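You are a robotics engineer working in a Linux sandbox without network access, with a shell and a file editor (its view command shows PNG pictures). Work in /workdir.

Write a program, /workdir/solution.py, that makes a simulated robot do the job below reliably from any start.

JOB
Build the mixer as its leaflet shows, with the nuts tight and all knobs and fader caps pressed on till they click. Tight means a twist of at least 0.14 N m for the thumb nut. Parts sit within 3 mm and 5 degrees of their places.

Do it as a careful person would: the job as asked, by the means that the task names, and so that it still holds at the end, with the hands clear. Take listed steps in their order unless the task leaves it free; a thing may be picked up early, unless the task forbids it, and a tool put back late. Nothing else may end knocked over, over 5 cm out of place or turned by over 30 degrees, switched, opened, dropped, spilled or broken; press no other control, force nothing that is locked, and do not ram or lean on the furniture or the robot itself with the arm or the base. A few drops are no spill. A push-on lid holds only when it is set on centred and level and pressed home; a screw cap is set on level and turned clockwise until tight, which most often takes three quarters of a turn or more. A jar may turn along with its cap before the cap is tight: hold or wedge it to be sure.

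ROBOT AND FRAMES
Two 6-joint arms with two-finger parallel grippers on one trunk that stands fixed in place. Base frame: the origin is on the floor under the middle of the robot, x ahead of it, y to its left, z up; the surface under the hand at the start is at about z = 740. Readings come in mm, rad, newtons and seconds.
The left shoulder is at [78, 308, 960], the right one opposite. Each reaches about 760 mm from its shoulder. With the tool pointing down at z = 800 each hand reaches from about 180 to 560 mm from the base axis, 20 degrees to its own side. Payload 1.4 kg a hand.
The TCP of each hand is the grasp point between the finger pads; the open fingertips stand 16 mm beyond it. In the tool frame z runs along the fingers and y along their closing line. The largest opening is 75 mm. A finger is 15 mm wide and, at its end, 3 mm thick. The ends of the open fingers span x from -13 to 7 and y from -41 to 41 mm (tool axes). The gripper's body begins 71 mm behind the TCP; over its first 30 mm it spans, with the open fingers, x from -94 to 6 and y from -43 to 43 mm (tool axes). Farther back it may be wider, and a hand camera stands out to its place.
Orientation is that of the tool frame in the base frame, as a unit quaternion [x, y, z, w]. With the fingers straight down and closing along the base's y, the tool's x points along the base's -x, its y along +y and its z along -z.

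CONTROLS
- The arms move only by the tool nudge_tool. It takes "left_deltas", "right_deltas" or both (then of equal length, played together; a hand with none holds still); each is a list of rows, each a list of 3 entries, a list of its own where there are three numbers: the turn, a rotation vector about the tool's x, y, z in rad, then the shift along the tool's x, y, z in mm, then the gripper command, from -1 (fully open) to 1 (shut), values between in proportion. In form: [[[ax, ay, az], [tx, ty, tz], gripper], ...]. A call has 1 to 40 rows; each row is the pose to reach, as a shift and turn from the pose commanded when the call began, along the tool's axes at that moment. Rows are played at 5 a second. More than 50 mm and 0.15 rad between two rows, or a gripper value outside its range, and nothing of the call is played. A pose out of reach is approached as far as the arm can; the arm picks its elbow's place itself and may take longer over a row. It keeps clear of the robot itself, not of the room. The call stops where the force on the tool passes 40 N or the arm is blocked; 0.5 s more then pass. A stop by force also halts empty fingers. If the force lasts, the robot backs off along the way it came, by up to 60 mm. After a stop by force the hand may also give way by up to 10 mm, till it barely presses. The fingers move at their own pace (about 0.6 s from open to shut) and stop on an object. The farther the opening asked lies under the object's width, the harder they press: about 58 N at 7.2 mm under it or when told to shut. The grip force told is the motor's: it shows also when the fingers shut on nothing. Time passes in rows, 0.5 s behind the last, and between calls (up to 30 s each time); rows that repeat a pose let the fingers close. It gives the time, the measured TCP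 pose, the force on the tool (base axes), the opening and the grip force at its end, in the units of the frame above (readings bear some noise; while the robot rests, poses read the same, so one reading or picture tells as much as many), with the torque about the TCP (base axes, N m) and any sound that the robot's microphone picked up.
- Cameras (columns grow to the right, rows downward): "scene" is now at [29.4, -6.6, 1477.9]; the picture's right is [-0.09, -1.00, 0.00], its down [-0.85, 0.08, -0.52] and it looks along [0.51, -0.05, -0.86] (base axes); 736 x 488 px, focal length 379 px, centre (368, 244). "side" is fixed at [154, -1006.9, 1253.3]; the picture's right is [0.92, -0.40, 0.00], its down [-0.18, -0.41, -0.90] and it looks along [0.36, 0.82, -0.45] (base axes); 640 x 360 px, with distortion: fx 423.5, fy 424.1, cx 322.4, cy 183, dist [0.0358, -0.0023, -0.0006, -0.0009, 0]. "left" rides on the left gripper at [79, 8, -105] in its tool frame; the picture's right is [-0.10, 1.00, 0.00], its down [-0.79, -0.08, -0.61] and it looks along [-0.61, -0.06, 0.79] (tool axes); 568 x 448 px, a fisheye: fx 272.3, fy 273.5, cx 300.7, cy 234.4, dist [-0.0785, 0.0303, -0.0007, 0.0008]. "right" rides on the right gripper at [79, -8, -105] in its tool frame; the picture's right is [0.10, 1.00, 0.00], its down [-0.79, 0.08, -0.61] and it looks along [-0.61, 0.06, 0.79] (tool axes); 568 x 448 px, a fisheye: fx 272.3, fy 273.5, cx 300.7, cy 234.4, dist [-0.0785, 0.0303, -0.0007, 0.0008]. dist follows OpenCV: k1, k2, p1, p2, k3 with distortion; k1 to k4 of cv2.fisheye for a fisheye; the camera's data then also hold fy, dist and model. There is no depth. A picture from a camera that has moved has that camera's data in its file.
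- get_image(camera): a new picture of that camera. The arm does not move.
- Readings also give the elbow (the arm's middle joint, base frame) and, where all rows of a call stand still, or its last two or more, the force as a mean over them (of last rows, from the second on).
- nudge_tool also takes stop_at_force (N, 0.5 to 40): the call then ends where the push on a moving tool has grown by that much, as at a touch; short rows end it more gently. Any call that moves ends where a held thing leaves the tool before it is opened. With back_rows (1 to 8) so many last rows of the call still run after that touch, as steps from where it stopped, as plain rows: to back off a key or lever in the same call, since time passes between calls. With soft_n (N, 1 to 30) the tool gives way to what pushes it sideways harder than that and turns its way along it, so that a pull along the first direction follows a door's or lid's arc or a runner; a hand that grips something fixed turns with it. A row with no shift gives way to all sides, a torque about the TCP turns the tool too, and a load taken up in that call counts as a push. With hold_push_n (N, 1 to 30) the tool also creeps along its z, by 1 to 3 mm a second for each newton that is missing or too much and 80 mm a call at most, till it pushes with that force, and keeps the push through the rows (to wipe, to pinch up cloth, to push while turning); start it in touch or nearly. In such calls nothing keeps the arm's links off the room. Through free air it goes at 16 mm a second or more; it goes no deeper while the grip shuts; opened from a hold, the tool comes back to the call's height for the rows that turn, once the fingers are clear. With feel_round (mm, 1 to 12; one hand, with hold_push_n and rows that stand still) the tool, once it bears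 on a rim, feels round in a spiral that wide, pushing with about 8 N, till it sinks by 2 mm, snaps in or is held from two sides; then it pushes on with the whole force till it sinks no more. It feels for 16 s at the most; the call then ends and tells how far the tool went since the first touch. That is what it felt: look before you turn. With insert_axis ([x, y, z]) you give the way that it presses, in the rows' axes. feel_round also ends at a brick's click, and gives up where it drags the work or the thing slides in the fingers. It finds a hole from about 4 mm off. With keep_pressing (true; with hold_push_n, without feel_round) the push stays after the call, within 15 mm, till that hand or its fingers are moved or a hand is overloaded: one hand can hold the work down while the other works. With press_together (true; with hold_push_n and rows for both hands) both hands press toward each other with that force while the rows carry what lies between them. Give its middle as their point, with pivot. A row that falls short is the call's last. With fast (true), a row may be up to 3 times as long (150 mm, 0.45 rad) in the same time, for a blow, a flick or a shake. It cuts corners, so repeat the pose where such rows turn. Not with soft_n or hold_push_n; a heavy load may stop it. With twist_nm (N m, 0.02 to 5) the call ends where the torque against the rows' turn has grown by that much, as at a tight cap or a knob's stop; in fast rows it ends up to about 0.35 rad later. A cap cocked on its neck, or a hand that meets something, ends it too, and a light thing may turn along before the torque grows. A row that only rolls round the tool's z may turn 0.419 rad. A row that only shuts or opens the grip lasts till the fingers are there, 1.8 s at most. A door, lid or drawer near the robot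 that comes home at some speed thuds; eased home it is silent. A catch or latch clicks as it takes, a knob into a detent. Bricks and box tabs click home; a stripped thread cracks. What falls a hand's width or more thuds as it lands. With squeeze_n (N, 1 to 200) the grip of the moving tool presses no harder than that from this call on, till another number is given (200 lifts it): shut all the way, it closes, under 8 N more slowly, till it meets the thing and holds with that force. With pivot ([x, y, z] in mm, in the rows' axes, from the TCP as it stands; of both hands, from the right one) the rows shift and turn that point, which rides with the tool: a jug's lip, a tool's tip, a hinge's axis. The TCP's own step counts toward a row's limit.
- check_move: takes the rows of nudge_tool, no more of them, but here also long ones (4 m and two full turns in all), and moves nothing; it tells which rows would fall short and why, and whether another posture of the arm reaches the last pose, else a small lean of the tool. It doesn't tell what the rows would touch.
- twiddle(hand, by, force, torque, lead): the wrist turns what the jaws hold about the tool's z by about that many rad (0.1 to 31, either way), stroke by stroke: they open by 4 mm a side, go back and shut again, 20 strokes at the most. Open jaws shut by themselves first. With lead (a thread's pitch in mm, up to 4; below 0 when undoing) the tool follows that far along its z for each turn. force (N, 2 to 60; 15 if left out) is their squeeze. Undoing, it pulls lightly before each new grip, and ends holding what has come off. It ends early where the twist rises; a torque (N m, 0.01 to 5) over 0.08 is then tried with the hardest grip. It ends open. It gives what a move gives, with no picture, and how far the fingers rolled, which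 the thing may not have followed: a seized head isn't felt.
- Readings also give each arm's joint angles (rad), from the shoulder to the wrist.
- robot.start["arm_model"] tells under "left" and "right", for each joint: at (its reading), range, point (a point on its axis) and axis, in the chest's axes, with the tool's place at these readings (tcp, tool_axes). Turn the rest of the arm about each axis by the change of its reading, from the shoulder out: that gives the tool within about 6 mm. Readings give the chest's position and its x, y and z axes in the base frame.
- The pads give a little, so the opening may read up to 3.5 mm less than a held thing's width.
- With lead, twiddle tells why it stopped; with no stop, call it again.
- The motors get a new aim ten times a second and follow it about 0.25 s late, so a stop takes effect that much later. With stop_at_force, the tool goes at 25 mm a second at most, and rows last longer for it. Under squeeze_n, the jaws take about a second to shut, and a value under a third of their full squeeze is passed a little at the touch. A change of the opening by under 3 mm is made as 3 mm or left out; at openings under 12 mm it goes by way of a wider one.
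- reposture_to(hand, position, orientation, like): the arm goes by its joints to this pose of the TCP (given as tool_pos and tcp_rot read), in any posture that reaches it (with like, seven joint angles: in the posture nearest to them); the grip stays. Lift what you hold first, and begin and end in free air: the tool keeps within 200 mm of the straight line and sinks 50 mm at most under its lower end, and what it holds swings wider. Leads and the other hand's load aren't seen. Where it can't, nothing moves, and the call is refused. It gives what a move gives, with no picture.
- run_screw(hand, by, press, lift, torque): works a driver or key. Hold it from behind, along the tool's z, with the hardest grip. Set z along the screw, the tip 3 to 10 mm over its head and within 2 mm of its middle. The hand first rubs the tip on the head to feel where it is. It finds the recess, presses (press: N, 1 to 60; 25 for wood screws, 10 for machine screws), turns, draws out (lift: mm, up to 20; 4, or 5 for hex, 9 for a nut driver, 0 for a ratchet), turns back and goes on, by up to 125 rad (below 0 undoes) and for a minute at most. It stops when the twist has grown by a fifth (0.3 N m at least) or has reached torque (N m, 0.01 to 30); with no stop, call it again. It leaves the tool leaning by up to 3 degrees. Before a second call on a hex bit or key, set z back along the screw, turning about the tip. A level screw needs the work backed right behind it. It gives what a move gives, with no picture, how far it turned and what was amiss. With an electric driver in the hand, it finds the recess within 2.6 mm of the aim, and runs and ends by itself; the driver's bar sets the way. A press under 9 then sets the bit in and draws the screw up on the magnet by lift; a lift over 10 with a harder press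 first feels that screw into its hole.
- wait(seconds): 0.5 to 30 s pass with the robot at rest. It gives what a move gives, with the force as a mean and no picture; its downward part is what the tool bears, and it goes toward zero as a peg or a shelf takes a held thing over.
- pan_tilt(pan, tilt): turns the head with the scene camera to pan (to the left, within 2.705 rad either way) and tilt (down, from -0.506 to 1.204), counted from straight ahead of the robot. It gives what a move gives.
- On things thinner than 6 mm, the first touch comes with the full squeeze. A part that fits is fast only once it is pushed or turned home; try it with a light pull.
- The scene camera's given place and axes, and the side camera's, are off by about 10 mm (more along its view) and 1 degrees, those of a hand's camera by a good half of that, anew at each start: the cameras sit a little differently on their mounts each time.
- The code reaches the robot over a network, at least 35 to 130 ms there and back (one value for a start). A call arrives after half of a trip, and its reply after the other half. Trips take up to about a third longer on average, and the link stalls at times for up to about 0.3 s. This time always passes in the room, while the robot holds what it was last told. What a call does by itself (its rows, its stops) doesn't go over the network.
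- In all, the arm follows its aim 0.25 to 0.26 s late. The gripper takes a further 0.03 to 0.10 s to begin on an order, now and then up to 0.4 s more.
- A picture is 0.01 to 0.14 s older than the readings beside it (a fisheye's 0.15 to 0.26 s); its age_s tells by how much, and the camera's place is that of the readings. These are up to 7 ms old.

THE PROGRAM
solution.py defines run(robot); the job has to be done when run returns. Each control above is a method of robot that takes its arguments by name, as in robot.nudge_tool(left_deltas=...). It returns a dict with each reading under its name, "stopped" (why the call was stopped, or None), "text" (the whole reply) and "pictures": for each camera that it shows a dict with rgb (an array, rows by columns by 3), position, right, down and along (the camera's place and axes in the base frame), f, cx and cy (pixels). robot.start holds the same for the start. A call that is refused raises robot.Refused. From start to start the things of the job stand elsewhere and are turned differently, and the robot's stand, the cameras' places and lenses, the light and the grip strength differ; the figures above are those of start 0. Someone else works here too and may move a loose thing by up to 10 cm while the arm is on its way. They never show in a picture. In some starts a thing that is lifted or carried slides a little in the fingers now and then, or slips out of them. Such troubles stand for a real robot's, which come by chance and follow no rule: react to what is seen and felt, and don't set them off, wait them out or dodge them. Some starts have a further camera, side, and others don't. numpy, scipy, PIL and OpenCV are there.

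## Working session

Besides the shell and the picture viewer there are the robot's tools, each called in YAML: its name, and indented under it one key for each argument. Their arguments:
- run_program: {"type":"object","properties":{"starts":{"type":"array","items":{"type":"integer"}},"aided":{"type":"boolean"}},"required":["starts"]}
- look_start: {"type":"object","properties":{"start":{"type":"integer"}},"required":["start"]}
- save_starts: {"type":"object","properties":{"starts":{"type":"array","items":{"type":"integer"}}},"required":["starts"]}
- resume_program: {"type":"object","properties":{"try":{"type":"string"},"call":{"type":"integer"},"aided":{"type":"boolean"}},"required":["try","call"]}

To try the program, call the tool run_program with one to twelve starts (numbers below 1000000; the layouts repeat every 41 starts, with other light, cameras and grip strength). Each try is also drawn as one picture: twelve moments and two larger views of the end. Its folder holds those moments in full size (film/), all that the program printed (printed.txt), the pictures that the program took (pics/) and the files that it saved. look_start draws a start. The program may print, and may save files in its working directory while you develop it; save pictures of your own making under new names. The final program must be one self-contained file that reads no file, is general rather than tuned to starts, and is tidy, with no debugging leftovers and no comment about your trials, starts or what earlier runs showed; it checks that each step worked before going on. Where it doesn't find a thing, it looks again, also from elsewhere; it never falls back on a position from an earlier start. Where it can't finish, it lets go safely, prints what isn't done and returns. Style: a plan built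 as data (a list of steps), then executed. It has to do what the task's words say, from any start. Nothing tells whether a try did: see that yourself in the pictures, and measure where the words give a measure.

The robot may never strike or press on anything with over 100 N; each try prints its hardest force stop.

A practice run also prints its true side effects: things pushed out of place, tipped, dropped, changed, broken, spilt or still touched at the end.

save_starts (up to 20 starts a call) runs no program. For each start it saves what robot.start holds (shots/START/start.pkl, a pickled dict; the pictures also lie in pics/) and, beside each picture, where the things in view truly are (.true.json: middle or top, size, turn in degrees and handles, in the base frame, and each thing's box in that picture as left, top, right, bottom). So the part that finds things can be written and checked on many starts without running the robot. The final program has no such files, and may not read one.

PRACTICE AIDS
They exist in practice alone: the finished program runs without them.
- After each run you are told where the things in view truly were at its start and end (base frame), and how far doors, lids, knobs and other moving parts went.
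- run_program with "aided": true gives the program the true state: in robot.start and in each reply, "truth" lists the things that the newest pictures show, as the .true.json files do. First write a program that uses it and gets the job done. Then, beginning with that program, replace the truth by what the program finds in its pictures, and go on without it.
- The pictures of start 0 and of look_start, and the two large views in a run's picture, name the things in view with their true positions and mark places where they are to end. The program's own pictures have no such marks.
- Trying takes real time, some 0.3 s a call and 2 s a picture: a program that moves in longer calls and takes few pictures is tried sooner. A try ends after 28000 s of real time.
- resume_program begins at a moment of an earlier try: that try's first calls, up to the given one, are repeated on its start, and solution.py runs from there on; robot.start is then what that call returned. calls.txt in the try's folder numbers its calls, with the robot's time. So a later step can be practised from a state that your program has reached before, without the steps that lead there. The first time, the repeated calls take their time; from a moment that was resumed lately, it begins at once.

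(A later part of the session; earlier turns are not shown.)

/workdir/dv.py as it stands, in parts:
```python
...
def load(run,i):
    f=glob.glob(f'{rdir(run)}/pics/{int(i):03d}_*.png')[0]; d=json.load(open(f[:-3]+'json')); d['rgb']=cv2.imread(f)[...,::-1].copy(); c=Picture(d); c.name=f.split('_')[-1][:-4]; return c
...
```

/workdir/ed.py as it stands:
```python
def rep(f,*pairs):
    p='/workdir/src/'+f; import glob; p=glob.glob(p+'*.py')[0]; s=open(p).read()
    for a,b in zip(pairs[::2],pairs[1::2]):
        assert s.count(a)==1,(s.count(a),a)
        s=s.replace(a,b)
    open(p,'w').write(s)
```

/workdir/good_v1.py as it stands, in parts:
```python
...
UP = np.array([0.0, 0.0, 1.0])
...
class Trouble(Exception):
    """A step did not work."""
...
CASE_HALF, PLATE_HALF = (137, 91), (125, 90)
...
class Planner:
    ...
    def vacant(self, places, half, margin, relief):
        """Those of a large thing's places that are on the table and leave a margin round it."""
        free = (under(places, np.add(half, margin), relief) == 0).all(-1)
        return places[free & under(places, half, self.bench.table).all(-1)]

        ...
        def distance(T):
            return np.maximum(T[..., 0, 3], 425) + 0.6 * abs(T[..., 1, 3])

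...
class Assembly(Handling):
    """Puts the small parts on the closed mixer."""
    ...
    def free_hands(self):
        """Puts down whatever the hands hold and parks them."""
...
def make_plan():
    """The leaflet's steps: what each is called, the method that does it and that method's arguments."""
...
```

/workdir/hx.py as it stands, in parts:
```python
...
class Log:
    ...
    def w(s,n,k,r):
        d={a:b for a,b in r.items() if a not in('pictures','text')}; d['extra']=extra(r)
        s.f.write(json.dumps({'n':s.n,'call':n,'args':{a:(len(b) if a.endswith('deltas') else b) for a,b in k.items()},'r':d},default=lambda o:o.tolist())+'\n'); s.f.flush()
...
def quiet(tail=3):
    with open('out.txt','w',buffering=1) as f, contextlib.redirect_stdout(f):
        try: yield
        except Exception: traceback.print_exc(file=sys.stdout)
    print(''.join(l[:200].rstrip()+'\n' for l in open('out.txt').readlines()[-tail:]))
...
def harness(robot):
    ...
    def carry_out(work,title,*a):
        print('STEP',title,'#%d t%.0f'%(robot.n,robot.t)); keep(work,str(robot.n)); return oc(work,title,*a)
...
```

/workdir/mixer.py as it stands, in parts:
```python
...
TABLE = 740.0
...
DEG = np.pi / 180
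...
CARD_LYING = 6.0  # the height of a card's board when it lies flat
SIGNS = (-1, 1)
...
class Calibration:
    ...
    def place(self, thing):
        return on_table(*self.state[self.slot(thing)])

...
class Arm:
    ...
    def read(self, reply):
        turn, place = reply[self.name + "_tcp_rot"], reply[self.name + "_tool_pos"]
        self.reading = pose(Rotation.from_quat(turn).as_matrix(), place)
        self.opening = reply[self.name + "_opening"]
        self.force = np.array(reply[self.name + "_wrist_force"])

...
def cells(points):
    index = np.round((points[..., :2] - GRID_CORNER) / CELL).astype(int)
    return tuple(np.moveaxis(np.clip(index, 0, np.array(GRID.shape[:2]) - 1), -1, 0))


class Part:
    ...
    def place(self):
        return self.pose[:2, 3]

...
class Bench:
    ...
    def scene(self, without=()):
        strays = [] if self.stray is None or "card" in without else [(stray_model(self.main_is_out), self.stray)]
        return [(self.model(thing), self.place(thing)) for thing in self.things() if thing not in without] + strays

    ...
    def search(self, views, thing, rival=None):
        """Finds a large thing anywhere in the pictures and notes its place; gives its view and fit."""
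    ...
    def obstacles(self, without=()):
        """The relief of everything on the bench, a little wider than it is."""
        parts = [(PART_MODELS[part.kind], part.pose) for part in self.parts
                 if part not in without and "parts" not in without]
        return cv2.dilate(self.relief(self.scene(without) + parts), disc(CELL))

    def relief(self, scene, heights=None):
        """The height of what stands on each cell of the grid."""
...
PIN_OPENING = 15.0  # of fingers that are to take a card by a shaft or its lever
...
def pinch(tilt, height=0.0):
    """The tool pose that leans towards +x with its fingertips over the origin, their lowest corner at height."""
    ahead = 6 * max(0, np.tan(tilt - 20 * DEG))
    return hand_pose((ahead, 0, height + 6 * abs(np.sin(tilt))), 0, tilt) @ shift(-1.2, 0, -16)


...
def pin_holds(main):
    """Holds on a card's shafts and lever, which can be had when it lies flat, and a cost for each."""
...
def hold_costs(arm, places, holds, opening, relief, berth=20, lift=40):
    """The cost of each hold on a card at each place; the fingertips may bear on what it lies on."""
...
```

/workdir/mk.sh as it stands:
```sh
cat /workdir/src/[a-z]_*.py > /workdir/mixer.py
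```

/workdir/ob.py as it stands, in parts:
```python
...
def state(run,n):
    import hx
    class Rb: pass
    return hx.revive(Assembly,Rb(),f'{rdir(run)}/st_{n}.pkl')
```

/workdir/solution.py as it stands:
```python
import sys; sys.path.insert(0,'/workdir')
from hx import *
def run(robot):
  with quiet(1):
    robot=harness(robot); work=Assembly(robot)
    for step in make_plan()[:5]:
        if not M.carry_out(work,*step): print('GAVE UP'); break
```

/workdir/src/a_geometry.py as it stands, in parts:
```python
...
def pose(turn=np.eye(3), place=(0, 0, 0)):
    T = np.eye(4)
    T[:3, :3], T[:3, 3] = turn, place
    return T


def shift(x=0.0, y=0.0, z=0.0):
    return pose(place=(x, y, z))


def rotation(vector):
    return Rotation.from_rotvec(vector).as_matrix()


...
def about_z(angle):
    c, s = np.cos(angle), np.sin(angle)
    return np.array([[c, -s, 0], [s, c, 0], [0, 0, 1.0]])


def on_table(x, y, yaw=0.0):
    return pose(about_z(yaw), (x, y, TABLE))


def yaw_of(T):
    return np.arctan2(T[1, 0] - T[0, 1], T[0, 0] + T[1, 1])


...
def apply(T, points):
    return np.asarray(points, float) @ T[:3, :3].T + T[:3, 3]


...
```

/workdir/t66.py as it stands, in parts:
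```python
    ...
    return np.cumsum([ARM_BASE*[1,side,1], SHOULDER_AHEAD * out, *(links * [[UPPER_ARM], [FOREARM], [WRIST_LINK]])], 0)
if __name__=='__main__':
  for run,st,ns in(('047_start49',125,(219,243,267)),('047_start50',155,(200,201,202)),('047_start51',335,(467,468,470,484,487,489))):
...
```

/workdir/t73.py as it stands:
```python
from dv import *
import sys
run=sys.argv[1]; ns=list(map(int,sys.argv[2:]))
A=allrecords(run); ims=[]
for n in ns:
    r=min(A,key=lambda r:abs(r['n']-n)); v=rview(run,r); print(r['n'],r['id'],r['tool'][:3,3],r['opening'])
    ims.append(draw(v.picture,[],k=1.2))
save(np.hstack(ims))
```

run_program:
  starts: [27,30]

```text
start 27: the program ran to its end; ended at 413 s after 274 calls; force stops 0; side effects: none; picture: runs/066_start27/film.png
truly, at the start (base frame, mm): mixer case middle [551.0, -65.0, 770.0], turned -90.0 degrees; channel card middle [594.0, 259.0, 776.0], turned -103.0 degrees; channel card middle [565.0, 131.0, 776.0], turned -103.0 degrees; channel card middle [584.0, 217.0, 776.0], turned -103.0 degrees; main card middle [575.0, 174.0, 776.0], turned -103.0 degrees; faceplate middle [528.0, -398.0, 758.0], turned -109.0 degrees; thumb nut middle [716.0, 313.0, 746.0], turned -73.0 degrees; thumb nut middle [373.0, 4.0, 746.0], turned -7.0 degrees; thumb nut middle [335.0, -380.0, 746.0], turned 18.0 degrees; thumb nut middle [346.0, -334.0, 746.0], turned 108.0 degrees; red knob middle [646.0, 354.0, 749.0], turned -116.0 degrees; red knob middle [616.0, 393.0, 749.0], turned -149.0 degrees; red knob middle [375.0, 65.0, 749.0], turned 139.0 degrees; blue knob middle [429.0, -6.0, 749.0], turned -81.0 degrees; blue knob middle [328.0, 57.0, 749.0], turned 46.0 degrees; blue knob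 middle [422.0, -106.0, 749.0], turned -32.0 degrees
truly, at the end (base frame, mm): mixer case middle [413.0, -47.0, 770.0], turned -88.0 degrees; channel card middle [411.0, 22.0, 778.0], turned -88.0 degrees; channel card middle [414.0, -70.0, 778.0], turned -88.0 degrees; channel card middle [412.0, -24.0, 778.0], turned -88.0 degrees; main card middle [415.0, -116.0, 778.0], turned -89.0 degrees; faceplate middle [528.0, -398.0, 758.0], turned -109.0 degrees; thumb nut middle [716.0, 313.0, 746.0], turned -73.0 degrees; thumb nut middle [324.0, 322.0, 746.0], turned 36.0 degrees; thumb nut middle [335.0, -380.0, 746.0], turned 18.0 degrees; thumb nut middle [346.0, -334.0, 746.0], turned 108.0 degrees; red knob middle [646.0, 354.0, 749.0], turned -116.0 degrees; red knob middle [616.0, 393.0, 749.0], turned -149.0 degrees; red knob middle [376.0, 145.0, 749.0], turned 154.0 degrees; blue knob middle [311.0, 203.0, 749.0], turned 25.0 degrees; blue knob middle [386.0, 250.0, 749.0], turned 76.0 degrees; blue knob middle [324.0, -249.0, 749.0], turned -115.0 degrees
[273-274] check_card L(op25.9) 3 ->

start 30: the program ran to its end; ended at 418 s after 270 calls; force stops 0; side effects: none; picture: runs/066_start30/film.png
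truly, at the start (base frame, mm): mixer case middle [617.0, -65.0, 770.0], turned -91.0 degrees; channel card middle [586.0, 271.0, 776.0], turned -74.0 degrees; channel card middle [623.0, 144.0, 776.0], turned -74.0 degrees; channel card middle [598.0, 229.0, 776.0], turned -74.0 degrees; main card middle [611.0, 186.0, 776.0], turned -74.0 degrees; faceplate middle [618.0, -414.0, 758.0], turned 71.0 degrees; thumb nut middle [473.0, 35.0, 746.0], turned -149.0 degrees; thumb nut middle [422.0, 116.0, 746.0], turned 153.0 degrees; thumb nut middle [461.0, -102.0, 746.0], turned -161.0 degrees; thumb nut middle [441.0, -205.0, 746.0], turned -138.0 degrees; red knob middle [475.0, 118.0, 749.0], turned 2.0 degrees; red knob middle [463.0, 197.0, 749.0], turned 94.0 degrees; red knob middle [518.0, -235.0, 749.0], turned 61.0 degrees; blue knob middle [409.0, 214.0, 749.0], turned 121.0 degrees; blue knob middle [446.0, -357.0, 749.0], turned 126.0 degrees; blue knob middle [467.0, 290.0, 749.0], turned 141.0 degrees
truly, at the end (base frame, mm): mixer case middle [433.0, -32.0, 770.0], turned -93.0 degrees; channel card middle [437.0, 37.0, 778.0], turned -93.0 degrees; channel card middle [432.0, -55.0, 778.0], turned -93.0 degrees; channel card middle [434.0, -9.0, 778.0], turned -93.0 degrees; main card middle [429.0, -101.0, 778.0], turned -93.0 degrees; faceplate middle [618.0, -414.0, 758.0], turned 71.0 degrees; thumb nut middle [363.0, 297.0, 746.0], turned -45.0 degrees; thumb nut middle [363.0, 237.0, 746.0], turned 168.0 degrees; thumb nut middle [359.0, -448.0, 746.0], turned 138.0 degrees; thumb nut middle [371.0, -330.0, 746.0], turned -156.0 degrees; red knob middle [366.0, 162.0, 749.0], turned 2.0 degrees; red knob middle [463.0, 197.0, 749.0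], turned 94.0 degrees; red knob middle [518.0, -235.0, 749.0], turned 61.0 degrees; blue knob middle [409.0, 214.0, 749.0], turned 121.0 degrees; blue knob middle [446.0, -357.0, 749.0], turned 126.0 degrees; blue knob middle [467.0, 290.0, 749.0], turned 141.0 degrees
[269-270] check_card L(op26.0) 3 ->
```

```bash
cd /workdir; cp good_v1.py solution.py; python3 - <<'E'
from ed import rep
rep('g','''        goals = self.vacant(goals, CASE_HALF, 12, relief)
        if len(goals) == 0:
            raise Trouble("there is no room for the case")
''','''        goals = self.vacant(goals, CASE_HALF, 12, relief)
''','near = distance(now) < distance(goals).min() + (60 if bench.carded else 40)','near = distance(now) < distance(goals).min(initial=np.inf) + (60 if bench.carded else 40)')
E
sh mk.sh; cat >> hx.py <<'E'
def fresh(robot,racked=(),carded=(0,1,2,3),closed=False,fitted=()):
    """Practice only: a new Assembly in the middle of an earlier try."""
    pics={}
    for n in('left','right'): r=robot.get_image(camera=n); pics[n]=r['pictures'][n]
    robot.start=dict(r,pictures=pics); w=Assembly(robot); b=w.bench; b.racked,b.carded,b.closed=set(racked),set(carded),closed
    for t in fitted:
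        s=[p[2] for p in make_plan() if p[0]==t][0]; s.fast=True; b.fitted.append(s)
    return w
def steps(w,title,count=99):
    plan=make_plan(); k=[p[0] for p in plan].index(title)
    for step in plan[k:k+count]:
        if not M.carry_out(w,*step): print('GAVE UP',step[0]); w.free_hands(); break
    else: print('built')
E
wc -l runs/064_start30/calls.txt; python3 - <<'E'
import json,glob,re
for f in sorted(glob.glob('/workdir/runs/064_start30/pics/*.json'),key=lambda f:int(re.findall(r'/(\d+)_',f)[-1]))[-125:-70]:
    d=json.load(open(f)); print(f.split('/')[-1][:-5],[round(x) for x in d['position']],end=' | ')
E
tail -32 runs/064_start30/calls.txt | tr '\n' ';'
```

```text
394 runs/064_start30/calls.txt
146_left [340, 58, 911] | 152_left [301, 359, 899] | 161_right [398, -148, 904] | 167_right [281, -438, 891] | 176_left [439, 117, 939] | 178_left [449, 115, 894] | 180_left [450, 114, 893] | 184_right [438, -190, 955] | 186_right [442, -187, 914] | 188_right [442, -186, 912] | 203_left [267, 154, 931] | 204_right [262, -152, 960] | 208_left [466, 246, 948] | 210_left [465, 246, 907] | 221_left [258, 406, 1060] | 222_right [269, -83, 1016] | 224_left [387, 420, 1020] | 225_right [275, -137, 1029] | 227_left [305, 325, 1039] | 228_right [370, -120, 979] | 230_left [358, 307, 1025] | 231_right [371, -299, 1025] | 233_left [339, 133, 991] | 234_right [281, -328, 1048] | 237_left [266, 129, 1025] | 238_right [390, -400, 1011] | 240_left [297, 96, 1023] | 241_right [289, -407, 1060] | 245_left [466, 242, 948] | 247_left [467, 246, 906] | 253_left [317, 55, 946] | 256_left [318, 53, 908] | 263_left [319, 54, 947] | 265_left [474, 201, 940] | 268_left [473, 203, 901] | 270_left [473, 205, 899] | 276_left [310, 10, 941] | 280_left [310, 10, 904] | 286_left [312, 6, 942] |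 288_left [485, 114, 917] | 292_left [483, 116, 873] | 301_left [251, 444, 1054] | 302_right [276, -126, 1013] | 304_left [361, 397, 1008] | 305_right [248, -117, 1020] | 307_left [306, 292, 1033] | 308_right [373, -82, 976] | 310_left [346, 295, 1024] | 311_right [359, -285, 1025] | 314_left [355, 155, 978] | 315_right [299, -347, 1036] | 317_left [252, 169, 1028] | 318_right [380, -439, 1016] | 320_left [262, 106, 996] | 321_right [256, -416, 1038] | 363 581.0 s nudge_tool;364 581.1 s get_image;365 581.2 s get_image;366 583.4 s nudge_tool;367 583.5 s get_image;368 583.6 s get_image;369 585.8 s nudge_tool;370 585.8 s get_image;371 585.9 s get_image;372 588.5 s nudge_tool;373 611.6 s nudge_tool;374 611.7 s get_image;375 611.8 s get_image;376 613.8 s nudge_tool;377 613.8 s get_image;378 613.9 s get_image;379 616.1 s nudge_tool;380 616.1 s get_image;381 616.2 s get_image;382 618.9 s nudge_tool;383 618.9 s get_image;384 619.0 s get_image;385 621.6 s nudge_tool;386 621.6 s get_image;387 621.8 s get_image;388 624.0 s nudge_tool;389 624.0 s get_image;390 624.3 s get_image;391 626.5 s nudge_tool;392 626.6 s get_image;393 626.6 s get_image;394 629.2 s nudge_tool;
```

```bash
cd /workdir; cat > solution.py <<'E'
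import sys; sys.path.insert(0,'/workdir')
from hx import *
def run(robot):
  with quiet(1):
    steps(fresh(harness(robot),[2],[0,1]),'card of channel 3',2)
E
```

```text
(no output)
```

resume_program:
  try: "064_start30"
  call: 394
  aided: true

```text
start 30: the program ran to its end; ended at 629 s after 2 calls; force stops 0; side effects: none; picture: runs/067_start30/film.png
truly, at the start (base frame, mm): mixer case middle [617.0, -65.0, 770.0], turned -91.0 degrees; channel card middle [586.0, 271.0, 776.0], turned -74.0 degrees; channel card middle [623.0, 144.0, 776.0], turned -74.0 degrees; channel card middle [598.0, 229.0, 776.0], turned -74.0 degrees; main card middle [611.0, 186.0, 776.0], turned -74.0 degrees; faceplate middle [618.0, -414.0, 758.0], turned 71.0 degrees; thumb nut middle [473.0, 35.0, 746.0], turned -149.0 degrees; thumb nut middle [422.0, 116.0, 746.0], turned 153.0 degrees; thumb nut middle [461.0, -102.0, 746.0], turned -161.0 degrees; thumb nut middle [441.0, -205.0, 746.0], turned -138.0 degrees; red knob middle [475.0, 118.0, 749.0], turned 2.0 degrees; red knob middle [463.0, 197.0, 749.0], turned 94.0 degrees; red knob middle [518.0, -235.0, 749.0], turned 61.0 degrees; blue knob middle [409.0, 214.0, 749.0], turned 121.0 degrees; blue knob middle [446.0, -357.0, 749.0], turned 126.0 degrees; blue knob middle [467.0, 290.0, 749.0], turned 141.0 degrees
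truly, at the end (base frame, mm): mixer case middle [435.0, -33.0, 770.0], turned -93.0 degrees; channel card middle [439.0, 35.0, 778.0], turned -93.0 degrees; channel card middle [605.0, 88.0, 768.0], turned 167.0 degrees; channel card middle [437.0, -10.0, 778.0], turned -93.0 degrees; main card middle [610.0, 189.0, 776.0], turned -73.0 degrees; faceplate middle [618.0, -414.0, 758.0], turned 71.0 degrees; thumb nut middle [425.0, 162.0, 746.0], turned -59.0 degrees; thumb nut middle [364.0, 251.0, 746.0], turned 169.0 degrees; thumb nut middle [360.0, -464.0, 746.0], turned 138.0 degrees; thumb nut middle [463.0, -256.0, 746.0], turned -156.0 degrees; red knob middle [366.0, 162.0, 749.0], turned 2.0 degrees; red knob middle [463.0, 197.0, 749.0], turned 94.0 degrees; red knob middle [518.0, -235.0, 749.0], turned 61.0 degrees; blue knob middle [409.0, 214.0, 749.0], turned 121.0 degrees; blue knob middle [446.0, -357.0, 749.0], turned 126.0 degrees; blue knob middle [467.0, 290.0, 749.0], turned 141.0 degrees
KeyError: 'left_tcp_rot'
```

```bash
cd /workdir; python3 - <<'E'
s=open('hx.py').read()
s=s.replace("    pics={}\n    for n in('left','right'): r=robot.get_image(camera=n); pics[n]=r['pictures'][n]\n","    pics={}; r=robot.wait(seconds=0.5)\n    for n in('left','right'): pics[n]=robot.get_image(camera=n)['pictures'][n]\n")
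open('hx.py','w').write(s)
E
```

```text
(no output)
```

resume_program:
  try: "064_start30"
  call: 394
  aided: true

```text
start 30: the program ran to its end; ended at 949 s after 184 calls; force stops 0; side effects: none; picture: runs/068_start30/film.png
truly, at the start (base frame, mm): mixer case middle [617.0, -65.0, 770.0], turned -91.0 degrees; channel card middle [586.0, 271.0, 776.0], turned -74.0 degrees; channel card middle [623.0, 144.0, 776.0], turned -74.0 degrees; channel card middle [598.0, 229.0, 776.0], turned -74.0 degrees; main card middle [611.0, 186.0, 776.0], turned -74.0 degrees; faceplate middle [618.0, -414.0, 758.0], turned 71.0 degrees; thumb nut middle [473.0, 35.0, 746.0], turned -149.0 degrees; thumb nut middle [422.0, 116.0, 746.0], turned 153.0 degrees; thumb nut middle [461.0, -102.0, 746.0], turned -161.0 degrees; thumb nut middle [441.0, -205.0, 746.0], turned -138.0 degrees; red knob middle [475.0, 118.0, 749.0], turned 2.0 degrees; red knob middle [463.0, 197.0, 749.0], turned 94.0 degrees; red knob middle [518.0, -235.0, 749.0], turned 61.0 degrees; blue knob middle [409.0, 214.0, 749.0], turned 121.0 degrees; blue knob middle [446.0, -357.0, 749.0], turned 126.0 degrees; blue knob middle [467.0, 290.0, 749.0], turned 141.0 degrees
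truly, at the end (base frame, mm): mixer case middle [435.0, -33.0, 770.0], turned -93.0 degrees; channel card middle [439.0, 35.0, 778.0], turned -93.0 degrees; channel card middle [618.0, 89.0, 746.0], turned 98.0 degrees; channel card middle [437.0, -10.0, 778.0], turned -93.0 degrees; main card middle [610.0, 189.0, 776.0], turned -73.0 degrees; faceplate middle [618.0, -414.0, 758.0], turned 71.0 degrees; thumb nut middle [425.0, 162.0, 746.0], turned -59.0 degrees; thumb nut middle [364.0, 251.0, 746.0], turned 169.0 degrees; thumb nut middle [360.0, -464.0, 746.0], turned 138.0 degrees; thumb nut middle [463.0, -256.0, 746.0], turned -156.0 degrees; red knob middle [366.0, 162.0, 749.0], turned 2.0 degrees; red knob middle [463.0, 197.0, 749.0], turned 94.0 degrees; red knob middle [518.0, -235.0, 749.0], turned 61.0 degrees; blue knob middle [409.0, 214.0, 749.0], turned 121.0 degrees; blue knob middle [446.0, -357.0, 749.0], turned 126.0 degrees; blue knob middle [467.0, 290.0, 749.0], turned 141.0 degrees
[180-184] free_hands ->
```

```bash
cd /workdir; grep -v "^    see [cr]a[sc]" runs/068_start30/out.txt | cut -c1-170 | head -60; python3 t73.py 068_start30 14 30 34
```

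```text
STEP card of channel 3 #3 t630
[3-3] free_hands -> 
    see plate r #25 q0.87 177 REJECTED jump [0. 0.] res [ 615.8 -414.7   -2.6] [ 0.6 -0.1 71. ]
SURVEY #25 case(430.6,-36.9,740.0;-94.2) rack(604.0,203.5,740.0;-74.5) plate(609.6,-421.9,740.0;70.4) red(462,193) cap(387,-281) nut(423,158) blue(409,210) blue(471,287) 
LEG #25 [602.2  80.8 767.6] ypr[-71.  -17.5  99.9] right y-38 dir [ 0.66  0.56 -0.5 ] tilt45 -> [ 580. -140.  770.] ypr[-20.   0.   0.]
    see card #27 [604.7  86.4 778.3] ypr[-69.9 -16.8 101.1]
    see card #30 [602.6  88.4 776.8] ypr[-69.8 -16.5 102.5]
    see card #33 [602.6  87.9 778.6] ypr[-69.8 -16.4 102.3]
[25-33] hover R(op15.1) card (-7.8,-44.6,57.3;40.0) 25 2.00 15.00 -> (594.2,116.1,784.7;-90.1)
card of channel 3: the fingers missed the card
[36-40] free_hands -> 
    see plate r #62 q0.88 181  jump [-0.7 -0.1] res [-0.5  2.2 -1.3] [0.3 0.2 0. ]
    see plate r #62 q0.91 203  jump [ 0.1 -0.1] res [-0.4 -0.8 -1.6] [ 0.   0.2 -0.3]
    see plate r #62 q0.90 185  jump [-0.  -0.2] res [ 0.7 -1.6  0.6] [-0.1 -0.1  0.2]
    see plate r #62 q0.89 169  jump [-0.1  0.2] res [-1.5  1.1 -0.3] [0.1 0.2 0. ]
    see plate r #62 q0.94 277  jump [0.5 0.6] res [-1.2  1.3  1.1] [-0.1  0.1  0.2]
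SURVEY #62 case(430.6,-36.6,740.0;-94.2) rack(603.9,203.5,740.0;-74.5) plate(609.8,-421.7,740.0;70.4) cap(387,-282) nut(424,157) nut(454,-260) red(463,195) nut(364,247) r
card of channel 3: no hand can take the card where it lies
[62-62] free_hands -> 
    see plate r #84 q0.91 202  jump [-0.  -0.1] res [-0.2 -0.6  0.2] [0.  0.1 0.2]
    see plate r #84 q0.87 172  jump [0.1 0.1] res [ 0.3  0.9 -1.1] [0.2 0.1 0.1]
    see plate r #84 q0.90 198  jump [-0. -0.] res [ 0.2  0.6 -1.7] [ 0.1  0.1 -0.2]
    see plate r #84 q0.90 182  jump [-0.3 -0.1] res [-1.5 -0.3  0.3] [-0.1  0.1  0.2]
    see plate r #84 q0.94 265  jump [-0.5 -0.3] res [-0.9 -1.4  1.1] [-0. -0.  0.]
SURVEY #84 case(430.2,-37.6,740.0;-94.3) rack(603.8,202.3,740.0;-74.5) plate(608.7,-422.6,740.0;70.3) blue(409,209) red(462,191) cap(385,-281) nut(423,157) red(366,161) b
card of channel 3: no hand can take the card where it lies
[84-84] free_hands -> 
    see plate r #106 q0.92 211  jump [-0. -0.] res [ 0.2 -0.8  1. ] [-0.1  0.   0.1]
    see plate r #106 q0.90 193  jump [ 0.1 -0. ] res [-1.3 -1.1 -0.7] [ 0.1  0.2 -0.2]
    see plate r #106 q0.89 182  jump [0.  0.1] res [-0.9  0.6  0.5] [-0.   0.1 -0. ]
    see plate r #106 q0.93 238  jump [-0.1  0. ] res [-1.1 -0.6  0.5] [-0.2  0.1  0. ]
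SURVEY #106 case(430.1,-37.5,740.0;-94.2) rack(603.8,202.3,740.0;-74.5) plate(608.7,-422.5,740.0;70.4) cap(386,-281) red(463,194) red(366,162) nut(423,156) nut(369,250) b
card of channel 3: no hand can take the card where it lies
[106-106] free_hands -> 
    see plate r #128 q0.88 182  jump [-0.1 -0. ] res [-0.   2.3 -2. ] [0.4 0.1 0.1]
    see plate r #128 q0.91 201  jump [0.1 0. ] res [ 0.4 -0.8 -1.4] [ 0.   0.2 -0.2]
    see plate r #128 q0.86 165  jump [-0.1  0. ] res [-1.4  1.1 -0.1] [ 0.1  0.1 -0. ]
    see plate r #128 q0.94 247  jump [0.2 0.2] res [-1.4  1.4  1.1] [-0.1  0.2  0.2]
SURVEY #128 case(429.8,-37.1,740.0;-94.1) rack(603.2,202.9,740.0;-74.4) plate(608.9,-421.9,740.0;70.4) red(364,159) blue(408,207) red(461,192) nut(422,155) nut(363,244) n
card of channel 3: no hand can take the card where it lies
[128-128] free_hands -> 
    see plate r #150 q0.89 180  jump [-0.2 -0.1] res [-0.5  2.3 -2.6] [ 0.3  0.2 -0. ]
    see plate r #150 q0.90 196  jump [ 0. -0.] res [-0.1 -0.7 -1.6] [ 0.   0.2 -0.3]
    see plate r #150 q0.91 190  jump [0.  0.1] res [-1.6 -0.8  0.6] [-0.4  0.3 -0.3]
    see plate r #150 q0.94 279  jump [0.1 0.1] res [-1.1  0.8  1. ] [-0.1  0.1  0.2]
SURVEY #150 case(429.8,-37.4,740.0;-94.2) rack(603.5,202.7,740.0;-74.5) plate(608.7,-422.0,740.0;70.4) blue(408,211) red(462,193) red(365,161) blue(468,285) nut(423,159) 
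card of channel 3: no hand can take the card where it lies
[150-150] free_hands -> 
    see plate r #172 q0.94 282  jump [-0.1 -0. ] res [-1.7 -0.3  0.7] [-0.1  0.1  0.2]
    see plate r #172 q0.89 194  jump [ 0. -0.] res [-0.2 -0.6 -1.5] [ 0.2  0.2 -0.3]
    see plate r #172 q0.87 156  jump [-0.1  0. ] res [-1.4  1.  -0.2] [0.1 0.2 0.1]
SURVEY #172 case(429.8,-37.4,740.0;-94.2) rack(603.4,202.7,740.0;-74.5) plate(608.6,-421.9,740.0;70.4) red(366,160) cap(387,-282) nut(422,156) red(462,193) nut(453,-260) 
LEG #172 [616.   81.  749.1] ypr[-66.3   3.4  91.7] right y14 dir [ 0.66  0.56 -0.5 ] tilt52 -> [ 620. -140.  770.] ypr[40.  0.  0.]
    see card #174 [622.1  78.4 751.4] ypr[-68.5   1.3  91.2]
    see card #176 [618.9  79.9 749.5] ypr[-68.3   1.1  91. ]
    see card #178 [619.2  80.1 750.2] ypr[-68.3   1.1  91. ]
[172-178] hover R(op15.1) card (-8.8,6.7,58.2;-140.0) 25 2.00 15.00 -> (608.1,108.0,750.7;-67.2)
card of channel 3: the right hand met something
GAVE UP card of channel 3
[180-184] free_hands -> 
14 453 [430.  240.2 948.8] 0.0
30 470 [565.93  43.02 816.  ] 15.1
33 473 [563.14  45.13 813.86] 15.1
```

View /workdir/v/a.png

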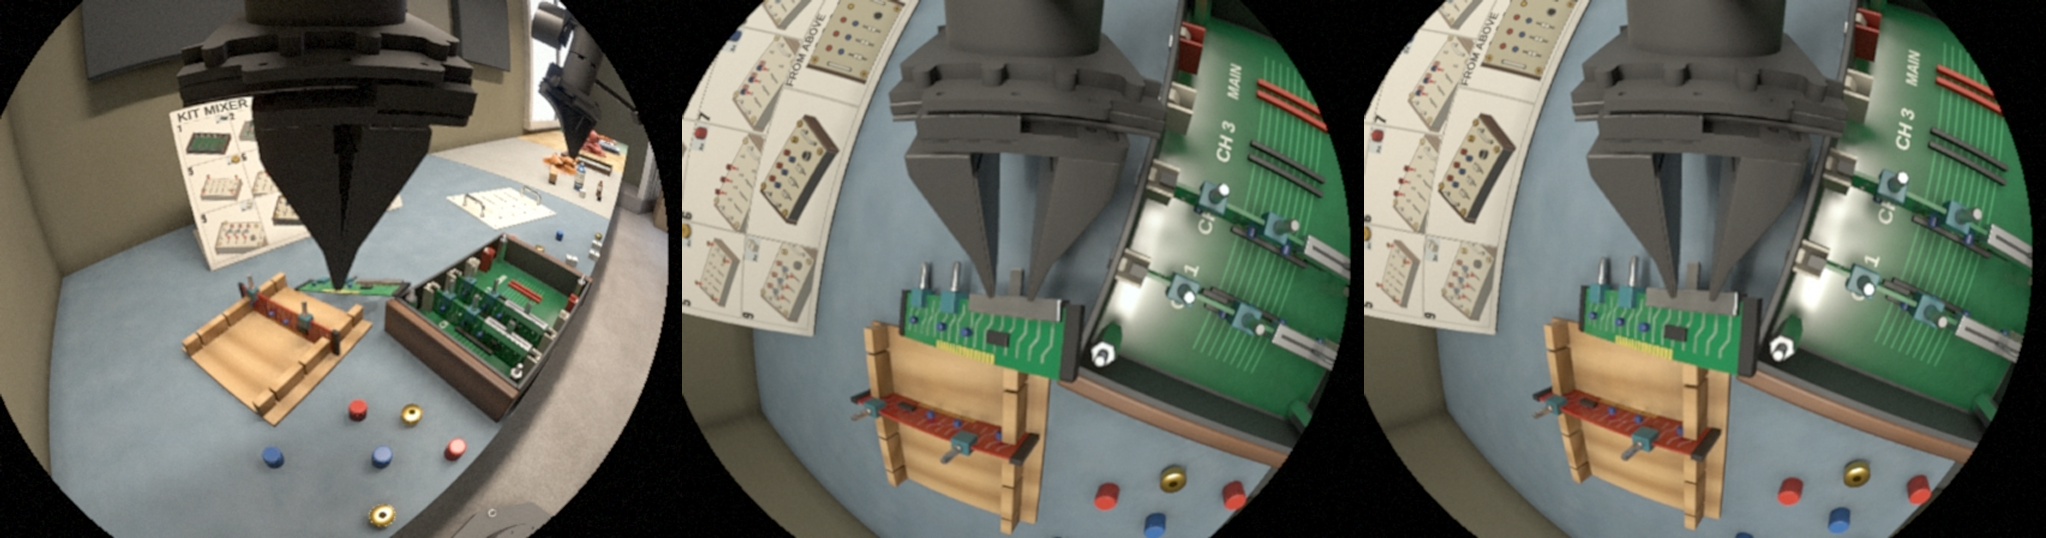

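```bash
cd /workdir; cp good_v1.py solution.py; cat ob.py; cat src/a_geometry.py | sed -n 1,160p; grep -h "STEP card of channel 1" runs/06[356]_*/out.txt runs/059_*/out.txt | tr '\n' ' '
```

```text
# offline bench from the survey that ended at call n of a run
from dv import *
from sv import Stub,mapim
def bench_at(run,n,racked=range(4),carded=(),closed=False):
    A=allrecords(run); R=[r for r in A if n-23<=r['n']<=n]; after=[r for r in A if r['n']>n]
    rig=Rig(Stub(shot(0))); b=Bench(rig); b.racked=set(racked); b.carded=set(carded); b.closed=closed
    for k,T in (after[0] if after else R[-1])['things'].items(): rig.calibration.put(k,T)
    views=[rview(run,r) for r in R]; b.map_table(views); b.parts=agreed([p for v in views for p in v.parts(b.scene(),b.table)])
    return b,views
def first_bench(run):
    R=[r for r in allrecords(run) if r['n']<=24][:14]; rig=Rig(Stub(shot(0))); b=Bench(rig); views=[]
    for r in R:
        a=getattr(rig,r['name']); a.tool_in_camera=r['tic']; a.reading,a.opening=r['tool'],r['opening']; a.table_tint=r['tint']; a.picture=lambda r=r:load(run,r['id']); views.append(View(a))
    b.take_in(views); return b,views
def state(run,n):
    import hx
    class Rb: pass
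    return hx.revive(Assembly,Rb(),f'{rdir(run)}/st_{n}.pkl')
"""Builds the kit mixer: cards, faceplate, thumb nuts, knobs and fader caps.

Lengths are in mm and angles in rad. Poses are 4 x 4 matrices in the robot's base frame unless a
name says otherwise. The hand cameras fit outline models of the parts to their pictures; the same
fits calibrate the arms, and every grasp and fit is steered and checked by them.
"""
import copy
import functools
import itertools

import cv2
import numpy as np
from numpy.linalg import inv, norm
from scipy.optimize import linprog
from scipy.spatial.transform import Rotation

TABLE = 740.0
UP = np.array([0.0, 0.0, 1.0])
DEG = np.pi / 180


class Trouble(Exception):
    """A step did not work."""


# ---------------------------------------------------------------- geometry

def pose(turn=np.eye(3), place=(0, 0, 0)):
    T = np.eye(4)
    T[:3, :3], T[:3, 3] = turn, place
    return T


def shift(x=0.0, y=0.0, z=0.0):
    return pose(place=(x, y, z))


def rotation(vector):
    return Rotation.from_rotvec(vector).as_matrix()


def rotation_vector(R):
    return Rotation.from_matrix(R[..., :3, :3]).as_rotvec()


def about_z(angle):
    c, s = np.cos(angle), np.sin(angle)
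    return np.array([[c, -s, 0], [s, c, 0], [0, 0, 1.0]])


def on_table(x, y, yaw=0.0):
    return pose(about_z(yaw), (x, y, TABLE))


def yaw_of(T):
    return np.arctan2(T[1, 0] - T[0, 1], T[0, 0] + T[1, 1])


def lean_of(T):
    return np.arccos(np.clip(T[2, 2], -1, 1))


def levelled(T):
    return pose(about_z(yaw_of(T)), T[:3, 3])


def wrap(angle, period=2 * np.pi):
    return (angle + period / 2) % period - period / 2


def apply(T, points):
    return np.asarray(points, float) @ T[:3, :3].T + T[:3, 3]


def twist(x):
    return pose(rotation(x[:3]), x[3:])


def twists(xs):
    poses = np.zeros(xs.shape[:-1] + (4, 4))
    poses[..., :3, :3] = rotation(xs.reshape(-1, 6)[:, :3]).reshape(*xs.shape[:-1], 3, 3)
    poses[..., :3, 3], poses[..., 3, 3] = xs[..., 3:], 1
    return poses


def untwist(T):
    return np.r_[rotation_vector(T), T[:3, 3]]


def gap_between(A, B):
    """The turn and shift, along the base's axes, that take pose A to pose B."""
    return np.r_[rotation_vector(B[:3, :3] @ A[:3, :3].T), B[:3, 3] - A[:3, 3]]


def moved(T, gap):
    return pose(rotation(gap[:3]) @ T[:3, :3], T[:3, 3] + gap[3:])


def hand_pose(place, yaw, tilt):
    """Fingers down, leaning by tilt so that they point towards yaw, and closing level across it."""
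    return pose(about_z(yaw) @ rotation([0, -tilt, 0]) @ np.diag([-1.0, 1, -1]), place)


def backed(T, distance):
    """A tool pose drawn back as steeply upwards as its fingers can leave what lies between them."""
    way = UP - T[2, 1] * T[:3, 1]
    return shift(*(distance * way / norm(way))) @ T


# ---------------------------------------------------------------- kinematics

ARM_BASE = np.array([60.0, 300.0, 960.0])
SHOULDER_AHEAD, UPPER_ARM, FOREARM, FOREARM_BEND, WRIST_LINK = 20.0, 264.0, 252.25, 0.2402, 74.0
TCP_FROM_WRIST = np.array([44.0, 0.0, 166.3])
JOINT_LOW = np.array([-2.4, -1.4, 0.75, -1.44, 0.2, -1.93])
JOINT_HIGH = np.array([2.4, 1.9, 2.8, 1.44, 2.94, 1.93])


def forward(q, side):
    """The tool pose at joint angles q and its Jacobian (turn, shift). side: 1 left, -1 right."""
    across = np.array([-np.sin(q[0]), np.cos(q[0]), 0])
    out = np.cross(across, UP)
    pitches = np.cumsum(q[1:4]) - [0, FOREARM_BEND, 0]
    links = np.outer(np.sin(pitches), out) + np.outer(np.cos(pitches), UP)
    base = ARM_BASE * [1, side, 1]
    points = np.cumsum([base, SHOULDER_AHEAD * out, *(links * [[UPPER_ARM], [FOREARM], [WRIST_LINK]]), 0 * UP], 0)
    hinge = np.cross(across, links[2])
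    z = np.cos(q[4]) * across + np.sin(q[4]) * links[2]
    x = np.cos(q[5]) * hinge + np.sin(q[5]) * np.cross(z, hinge)
    R = np.c_[x, np.cross(z, x), z]
    tcp = points[-1] + R @ TCP_FROM_WRIST
    axes = np.array([UP, across, across, across, hinge, z])
    return pose(R, tcp), np.vstack([axes.T, np.cross(axes, tcp - points).T])


def backward(T, side):
    """Joint angles for one tool pose or many; out of reach the elbow's angle falls below its bend."""
    x, z = T[..., :3, 0], T[..., :3, 2]
    wrist = T[..., :3, 3] - T[..., :3, :3] @ TCP_FROM_WRIST - ARM_BASE * [1, side, 1]
    swing = np.arctan2(wrist[..., 1], wrist[..., 0])
    c, s = np.cos(swing), np.sin(swing)
    pitch = np.arctan2(z[..., 0] * c + z[..., 1] * s, z[..., 2]) % (2 * np.pi)
    hinge = np.stack([np.cos(pitch) * c, np.cos(pitch) * s, -np.sin(pitch)], -1)
    roll = np.arctan2((x * np.cross(z, hinge)).sum(-1), (x * hinge).sum(-1))
    out = norm(wrist[..., :2], axis=-1) - SHOULDER_AHEAD - WRIST_LINK * np.sin(pitch)
    up = wrist[..., 2] - WRIST_LINK * np.cos(pitch)
    cosine = (out ** 2 + up ** 2 - UPPER_ARM ** 2 - FOREARM ** 2) / (2 * UPPER_ARM * FOREARM)
    bend = np.arccos(np.clip(cosine, -1, 1))
    shoulder = np.arctan2(out, up) - np.arctan2(FOREARM * np.sin(bend), UPPER_ARM + FOREARM * np.cos(bend))
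    elbow = bend + FOREARM_BEND
    return np.stack([swing, shoulder, elbow - np.maximum(cosine - 1, 0), pitch - shoulder - elbow,
                     np.arccos(np.clip(z[..., 1] * c - z[..., 0] * s, -1, 1)), roll], -1)


def ease(T, side):
    """How far (rad) the joints stay inside their comfortable ranges at a tool pose; below 0 outside."""
    q = backward(np.asarray(T), side)
    return np.minimum(q - JOINT_LOW, JOINT_HIGH - q).min(-1)


STEP card of channel 1 #127 t186 STEP card of channel 1 #110 t170 STEP card of channel 1 #149 t227 STEP card of channel 1 #172 t267 STEP card of channel 1 #164 t263 STEP card of channel 1 #249 t415 STEP card of channel 1 #129 t207 STEP card of channel 1 #137 t214 STEP card of channel 1 #198 t323 STEP card of channel 1 #222 t348 STEP card of channel 1 #172 t273 STEP card of channel 1 #175 t288 STEP card of channel 1 #175 t277 STEP card of channel 1 #157 t248 STEP card of channel 1 #194 t299 STEP card of channel 1 #182 t298 STEP card of channel 1 #117 t176 STEP card of channel 1 #158 t254 STEP card of channel 1 #165 t249 STEP card of channel 1 #191 t286 
```

```bash
cd /workdir; cat > t90.py <<'E'
import glob,re,sys
from hx import *
from ob import state
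def states():
    for f in sorted(glob.glob('runs/06[35]_*/out.txt')+glob.glob('runs/059_*/out.txt')):
        m=re.search(r'STEP card of channel 2 #(\d+)',open(f).read())
        if m: yield f.split('/')[1],state(f.split('/')[1],m.group(1))
def drops(b,rng,n):
    rel=b.relief(b.scene()); pts=np.array([(0,y,z) for y in range(-80,81,8) for z in (0,12,24,37)]+[(0,y,58) for y in (52,14,-38)],float)
    out=[]
    while len(out)<n:
        R=b.place('rack'); c=(R@shift(rng.choice([-66,-22,22,66])))[:2,3]; c=c+rng.uniform(0,.6)**2*(b.place('case')[:2,3]-c)+rng.normal(0,35,2)
        s=rng.choice([-1,1]); T=on_table(*c,yaw_of(R)+rng.normal(0,.45))@pose(rotation([0,-s*90*DEG,0]),(25*s,0,0))
        P=apply(T,pts); m=apply(T,(0,-5,24)); h=rel[cells(P)]
        if h.max()>200: continue
        A=np.c_[P[:,:2]-m[:2],np.ones(len(P))]; x,y,z=linprog((0,0,1),-A,-(h+3+3*(h==0)),bounds=(None,None)).x
        if np.hypot(x,y)>.9: continue
        out.append(shift(*m+z*UP)@pose(rotation(np.arctan([y,-x,0])))@shift(*-m)@T)
    return out
def edge_holds(main,skews=(0,),ys=None):
    ch=list(itertools.product(ys or ([0,20,-15] if main else [-18,-56]),(0,180),SIGNS,skews,range(-36,53,8)))
    return np.array([shift(0,y,19)@pose(rotation([0,s*90*DEG,0]))@pose(about_z((90+half+sk)*DEG),(0,0,-CARD_LYING))@pinch(t*DEG,0.5) for y,half,s,sk,t in ch])
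if __name__=='__main__':
  rng=np.random.default_rng(0); tot=[]
  for name,w in states():
    b=w.bench; b.racked-={1}; rel=b.obstacles(['card']); pins,eff=pin_holds(False); res=[]
    for T in drops(b,rng,30):
        r=[any(np.isfinite(hold_costs(a,T[None],H,op,rel,4)).any() for a in w.rig.arms) for H,op in((pins,PIN_OPENING),(edge_holds(False),54),(edge_holds(False,(-24,-12,0,12,24)),58))]
        res.append(r+[r[0]|r[1],r[0]|r[2],apply(T,(0,0,24))[2]-TABLE<9])
    tot+=res; print(name,b.place('rack')[:2,3].round(),np.mean(res,0).round(2),flush=True)
  tot=np.array(tot); print(tot.mean(0),tot[tot[:,-1]].mean(0))
E
python3 t90.py
```

```text
059_start85 [607. 374.] [0.9  0.83 1.   0.93 1.   0.17]
059_start86 [657. 286.] [0.77 0.67 0.87 0.9  0.9  0.07]
059_start87 [629. 339.] [0.9  0.87 0.9  0.97 0.97 0.03]
059_start88 [592. 295.] [0.87 0.77 0.83 0.9  0.93 0.07]
059_start89 [572. 293.] [0.97 0.67 0.83 0.97 0.97 0.03]
059_start90 [532. 377.] [0.93 0.87 0.97 0.93 0.97 0.2 ]
059_start92 [646. 313.] [0.87 0.7  0.97 0.9  1.   0.07]
059_start93 [583. 226.] [0.97 0.87 0.97 1.   1.   0.  ]
063_start100 [619. 330.] [0.93 0.87 0.9  0.97 0.97 0.1 ]
063_start101 [645. 290.] [0.9  0.77 0.87 0.93 0.93 0.03]
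063_start102 [596. 328.] [0.93 0.87 0.93 0.93 0.97 0.07]
063_start103 [650. 347.] [0.9  0.9  0.93 0.97 0.97 0.13]
063_start94 [514. 253.] [0.9  0.83 0.93 0.97 0.97 0.  ]
063_start95 [604. 231.] [0.8  0.73 0.87 0.83 0.93 0.07]
063_start96 [604. 276.] [0.87 0.9  0.97 0.97 0.97 0.  ]
063_start97 [571. 352.] [0.93 0.87 0.97 0.97 0.97 0.07]
065_start27 [590. 170.] [0.97 0.9  0.93 0.97 0.97 0.  ]
065_start30 [611. 198.] [0.83 0.63 0.83 0.83 0.9  0.07]
[0.9  0.81 0.91 0.94 0.96 0.06] [0.94 0.83 0.89 0.97 1.   1.  ]
```

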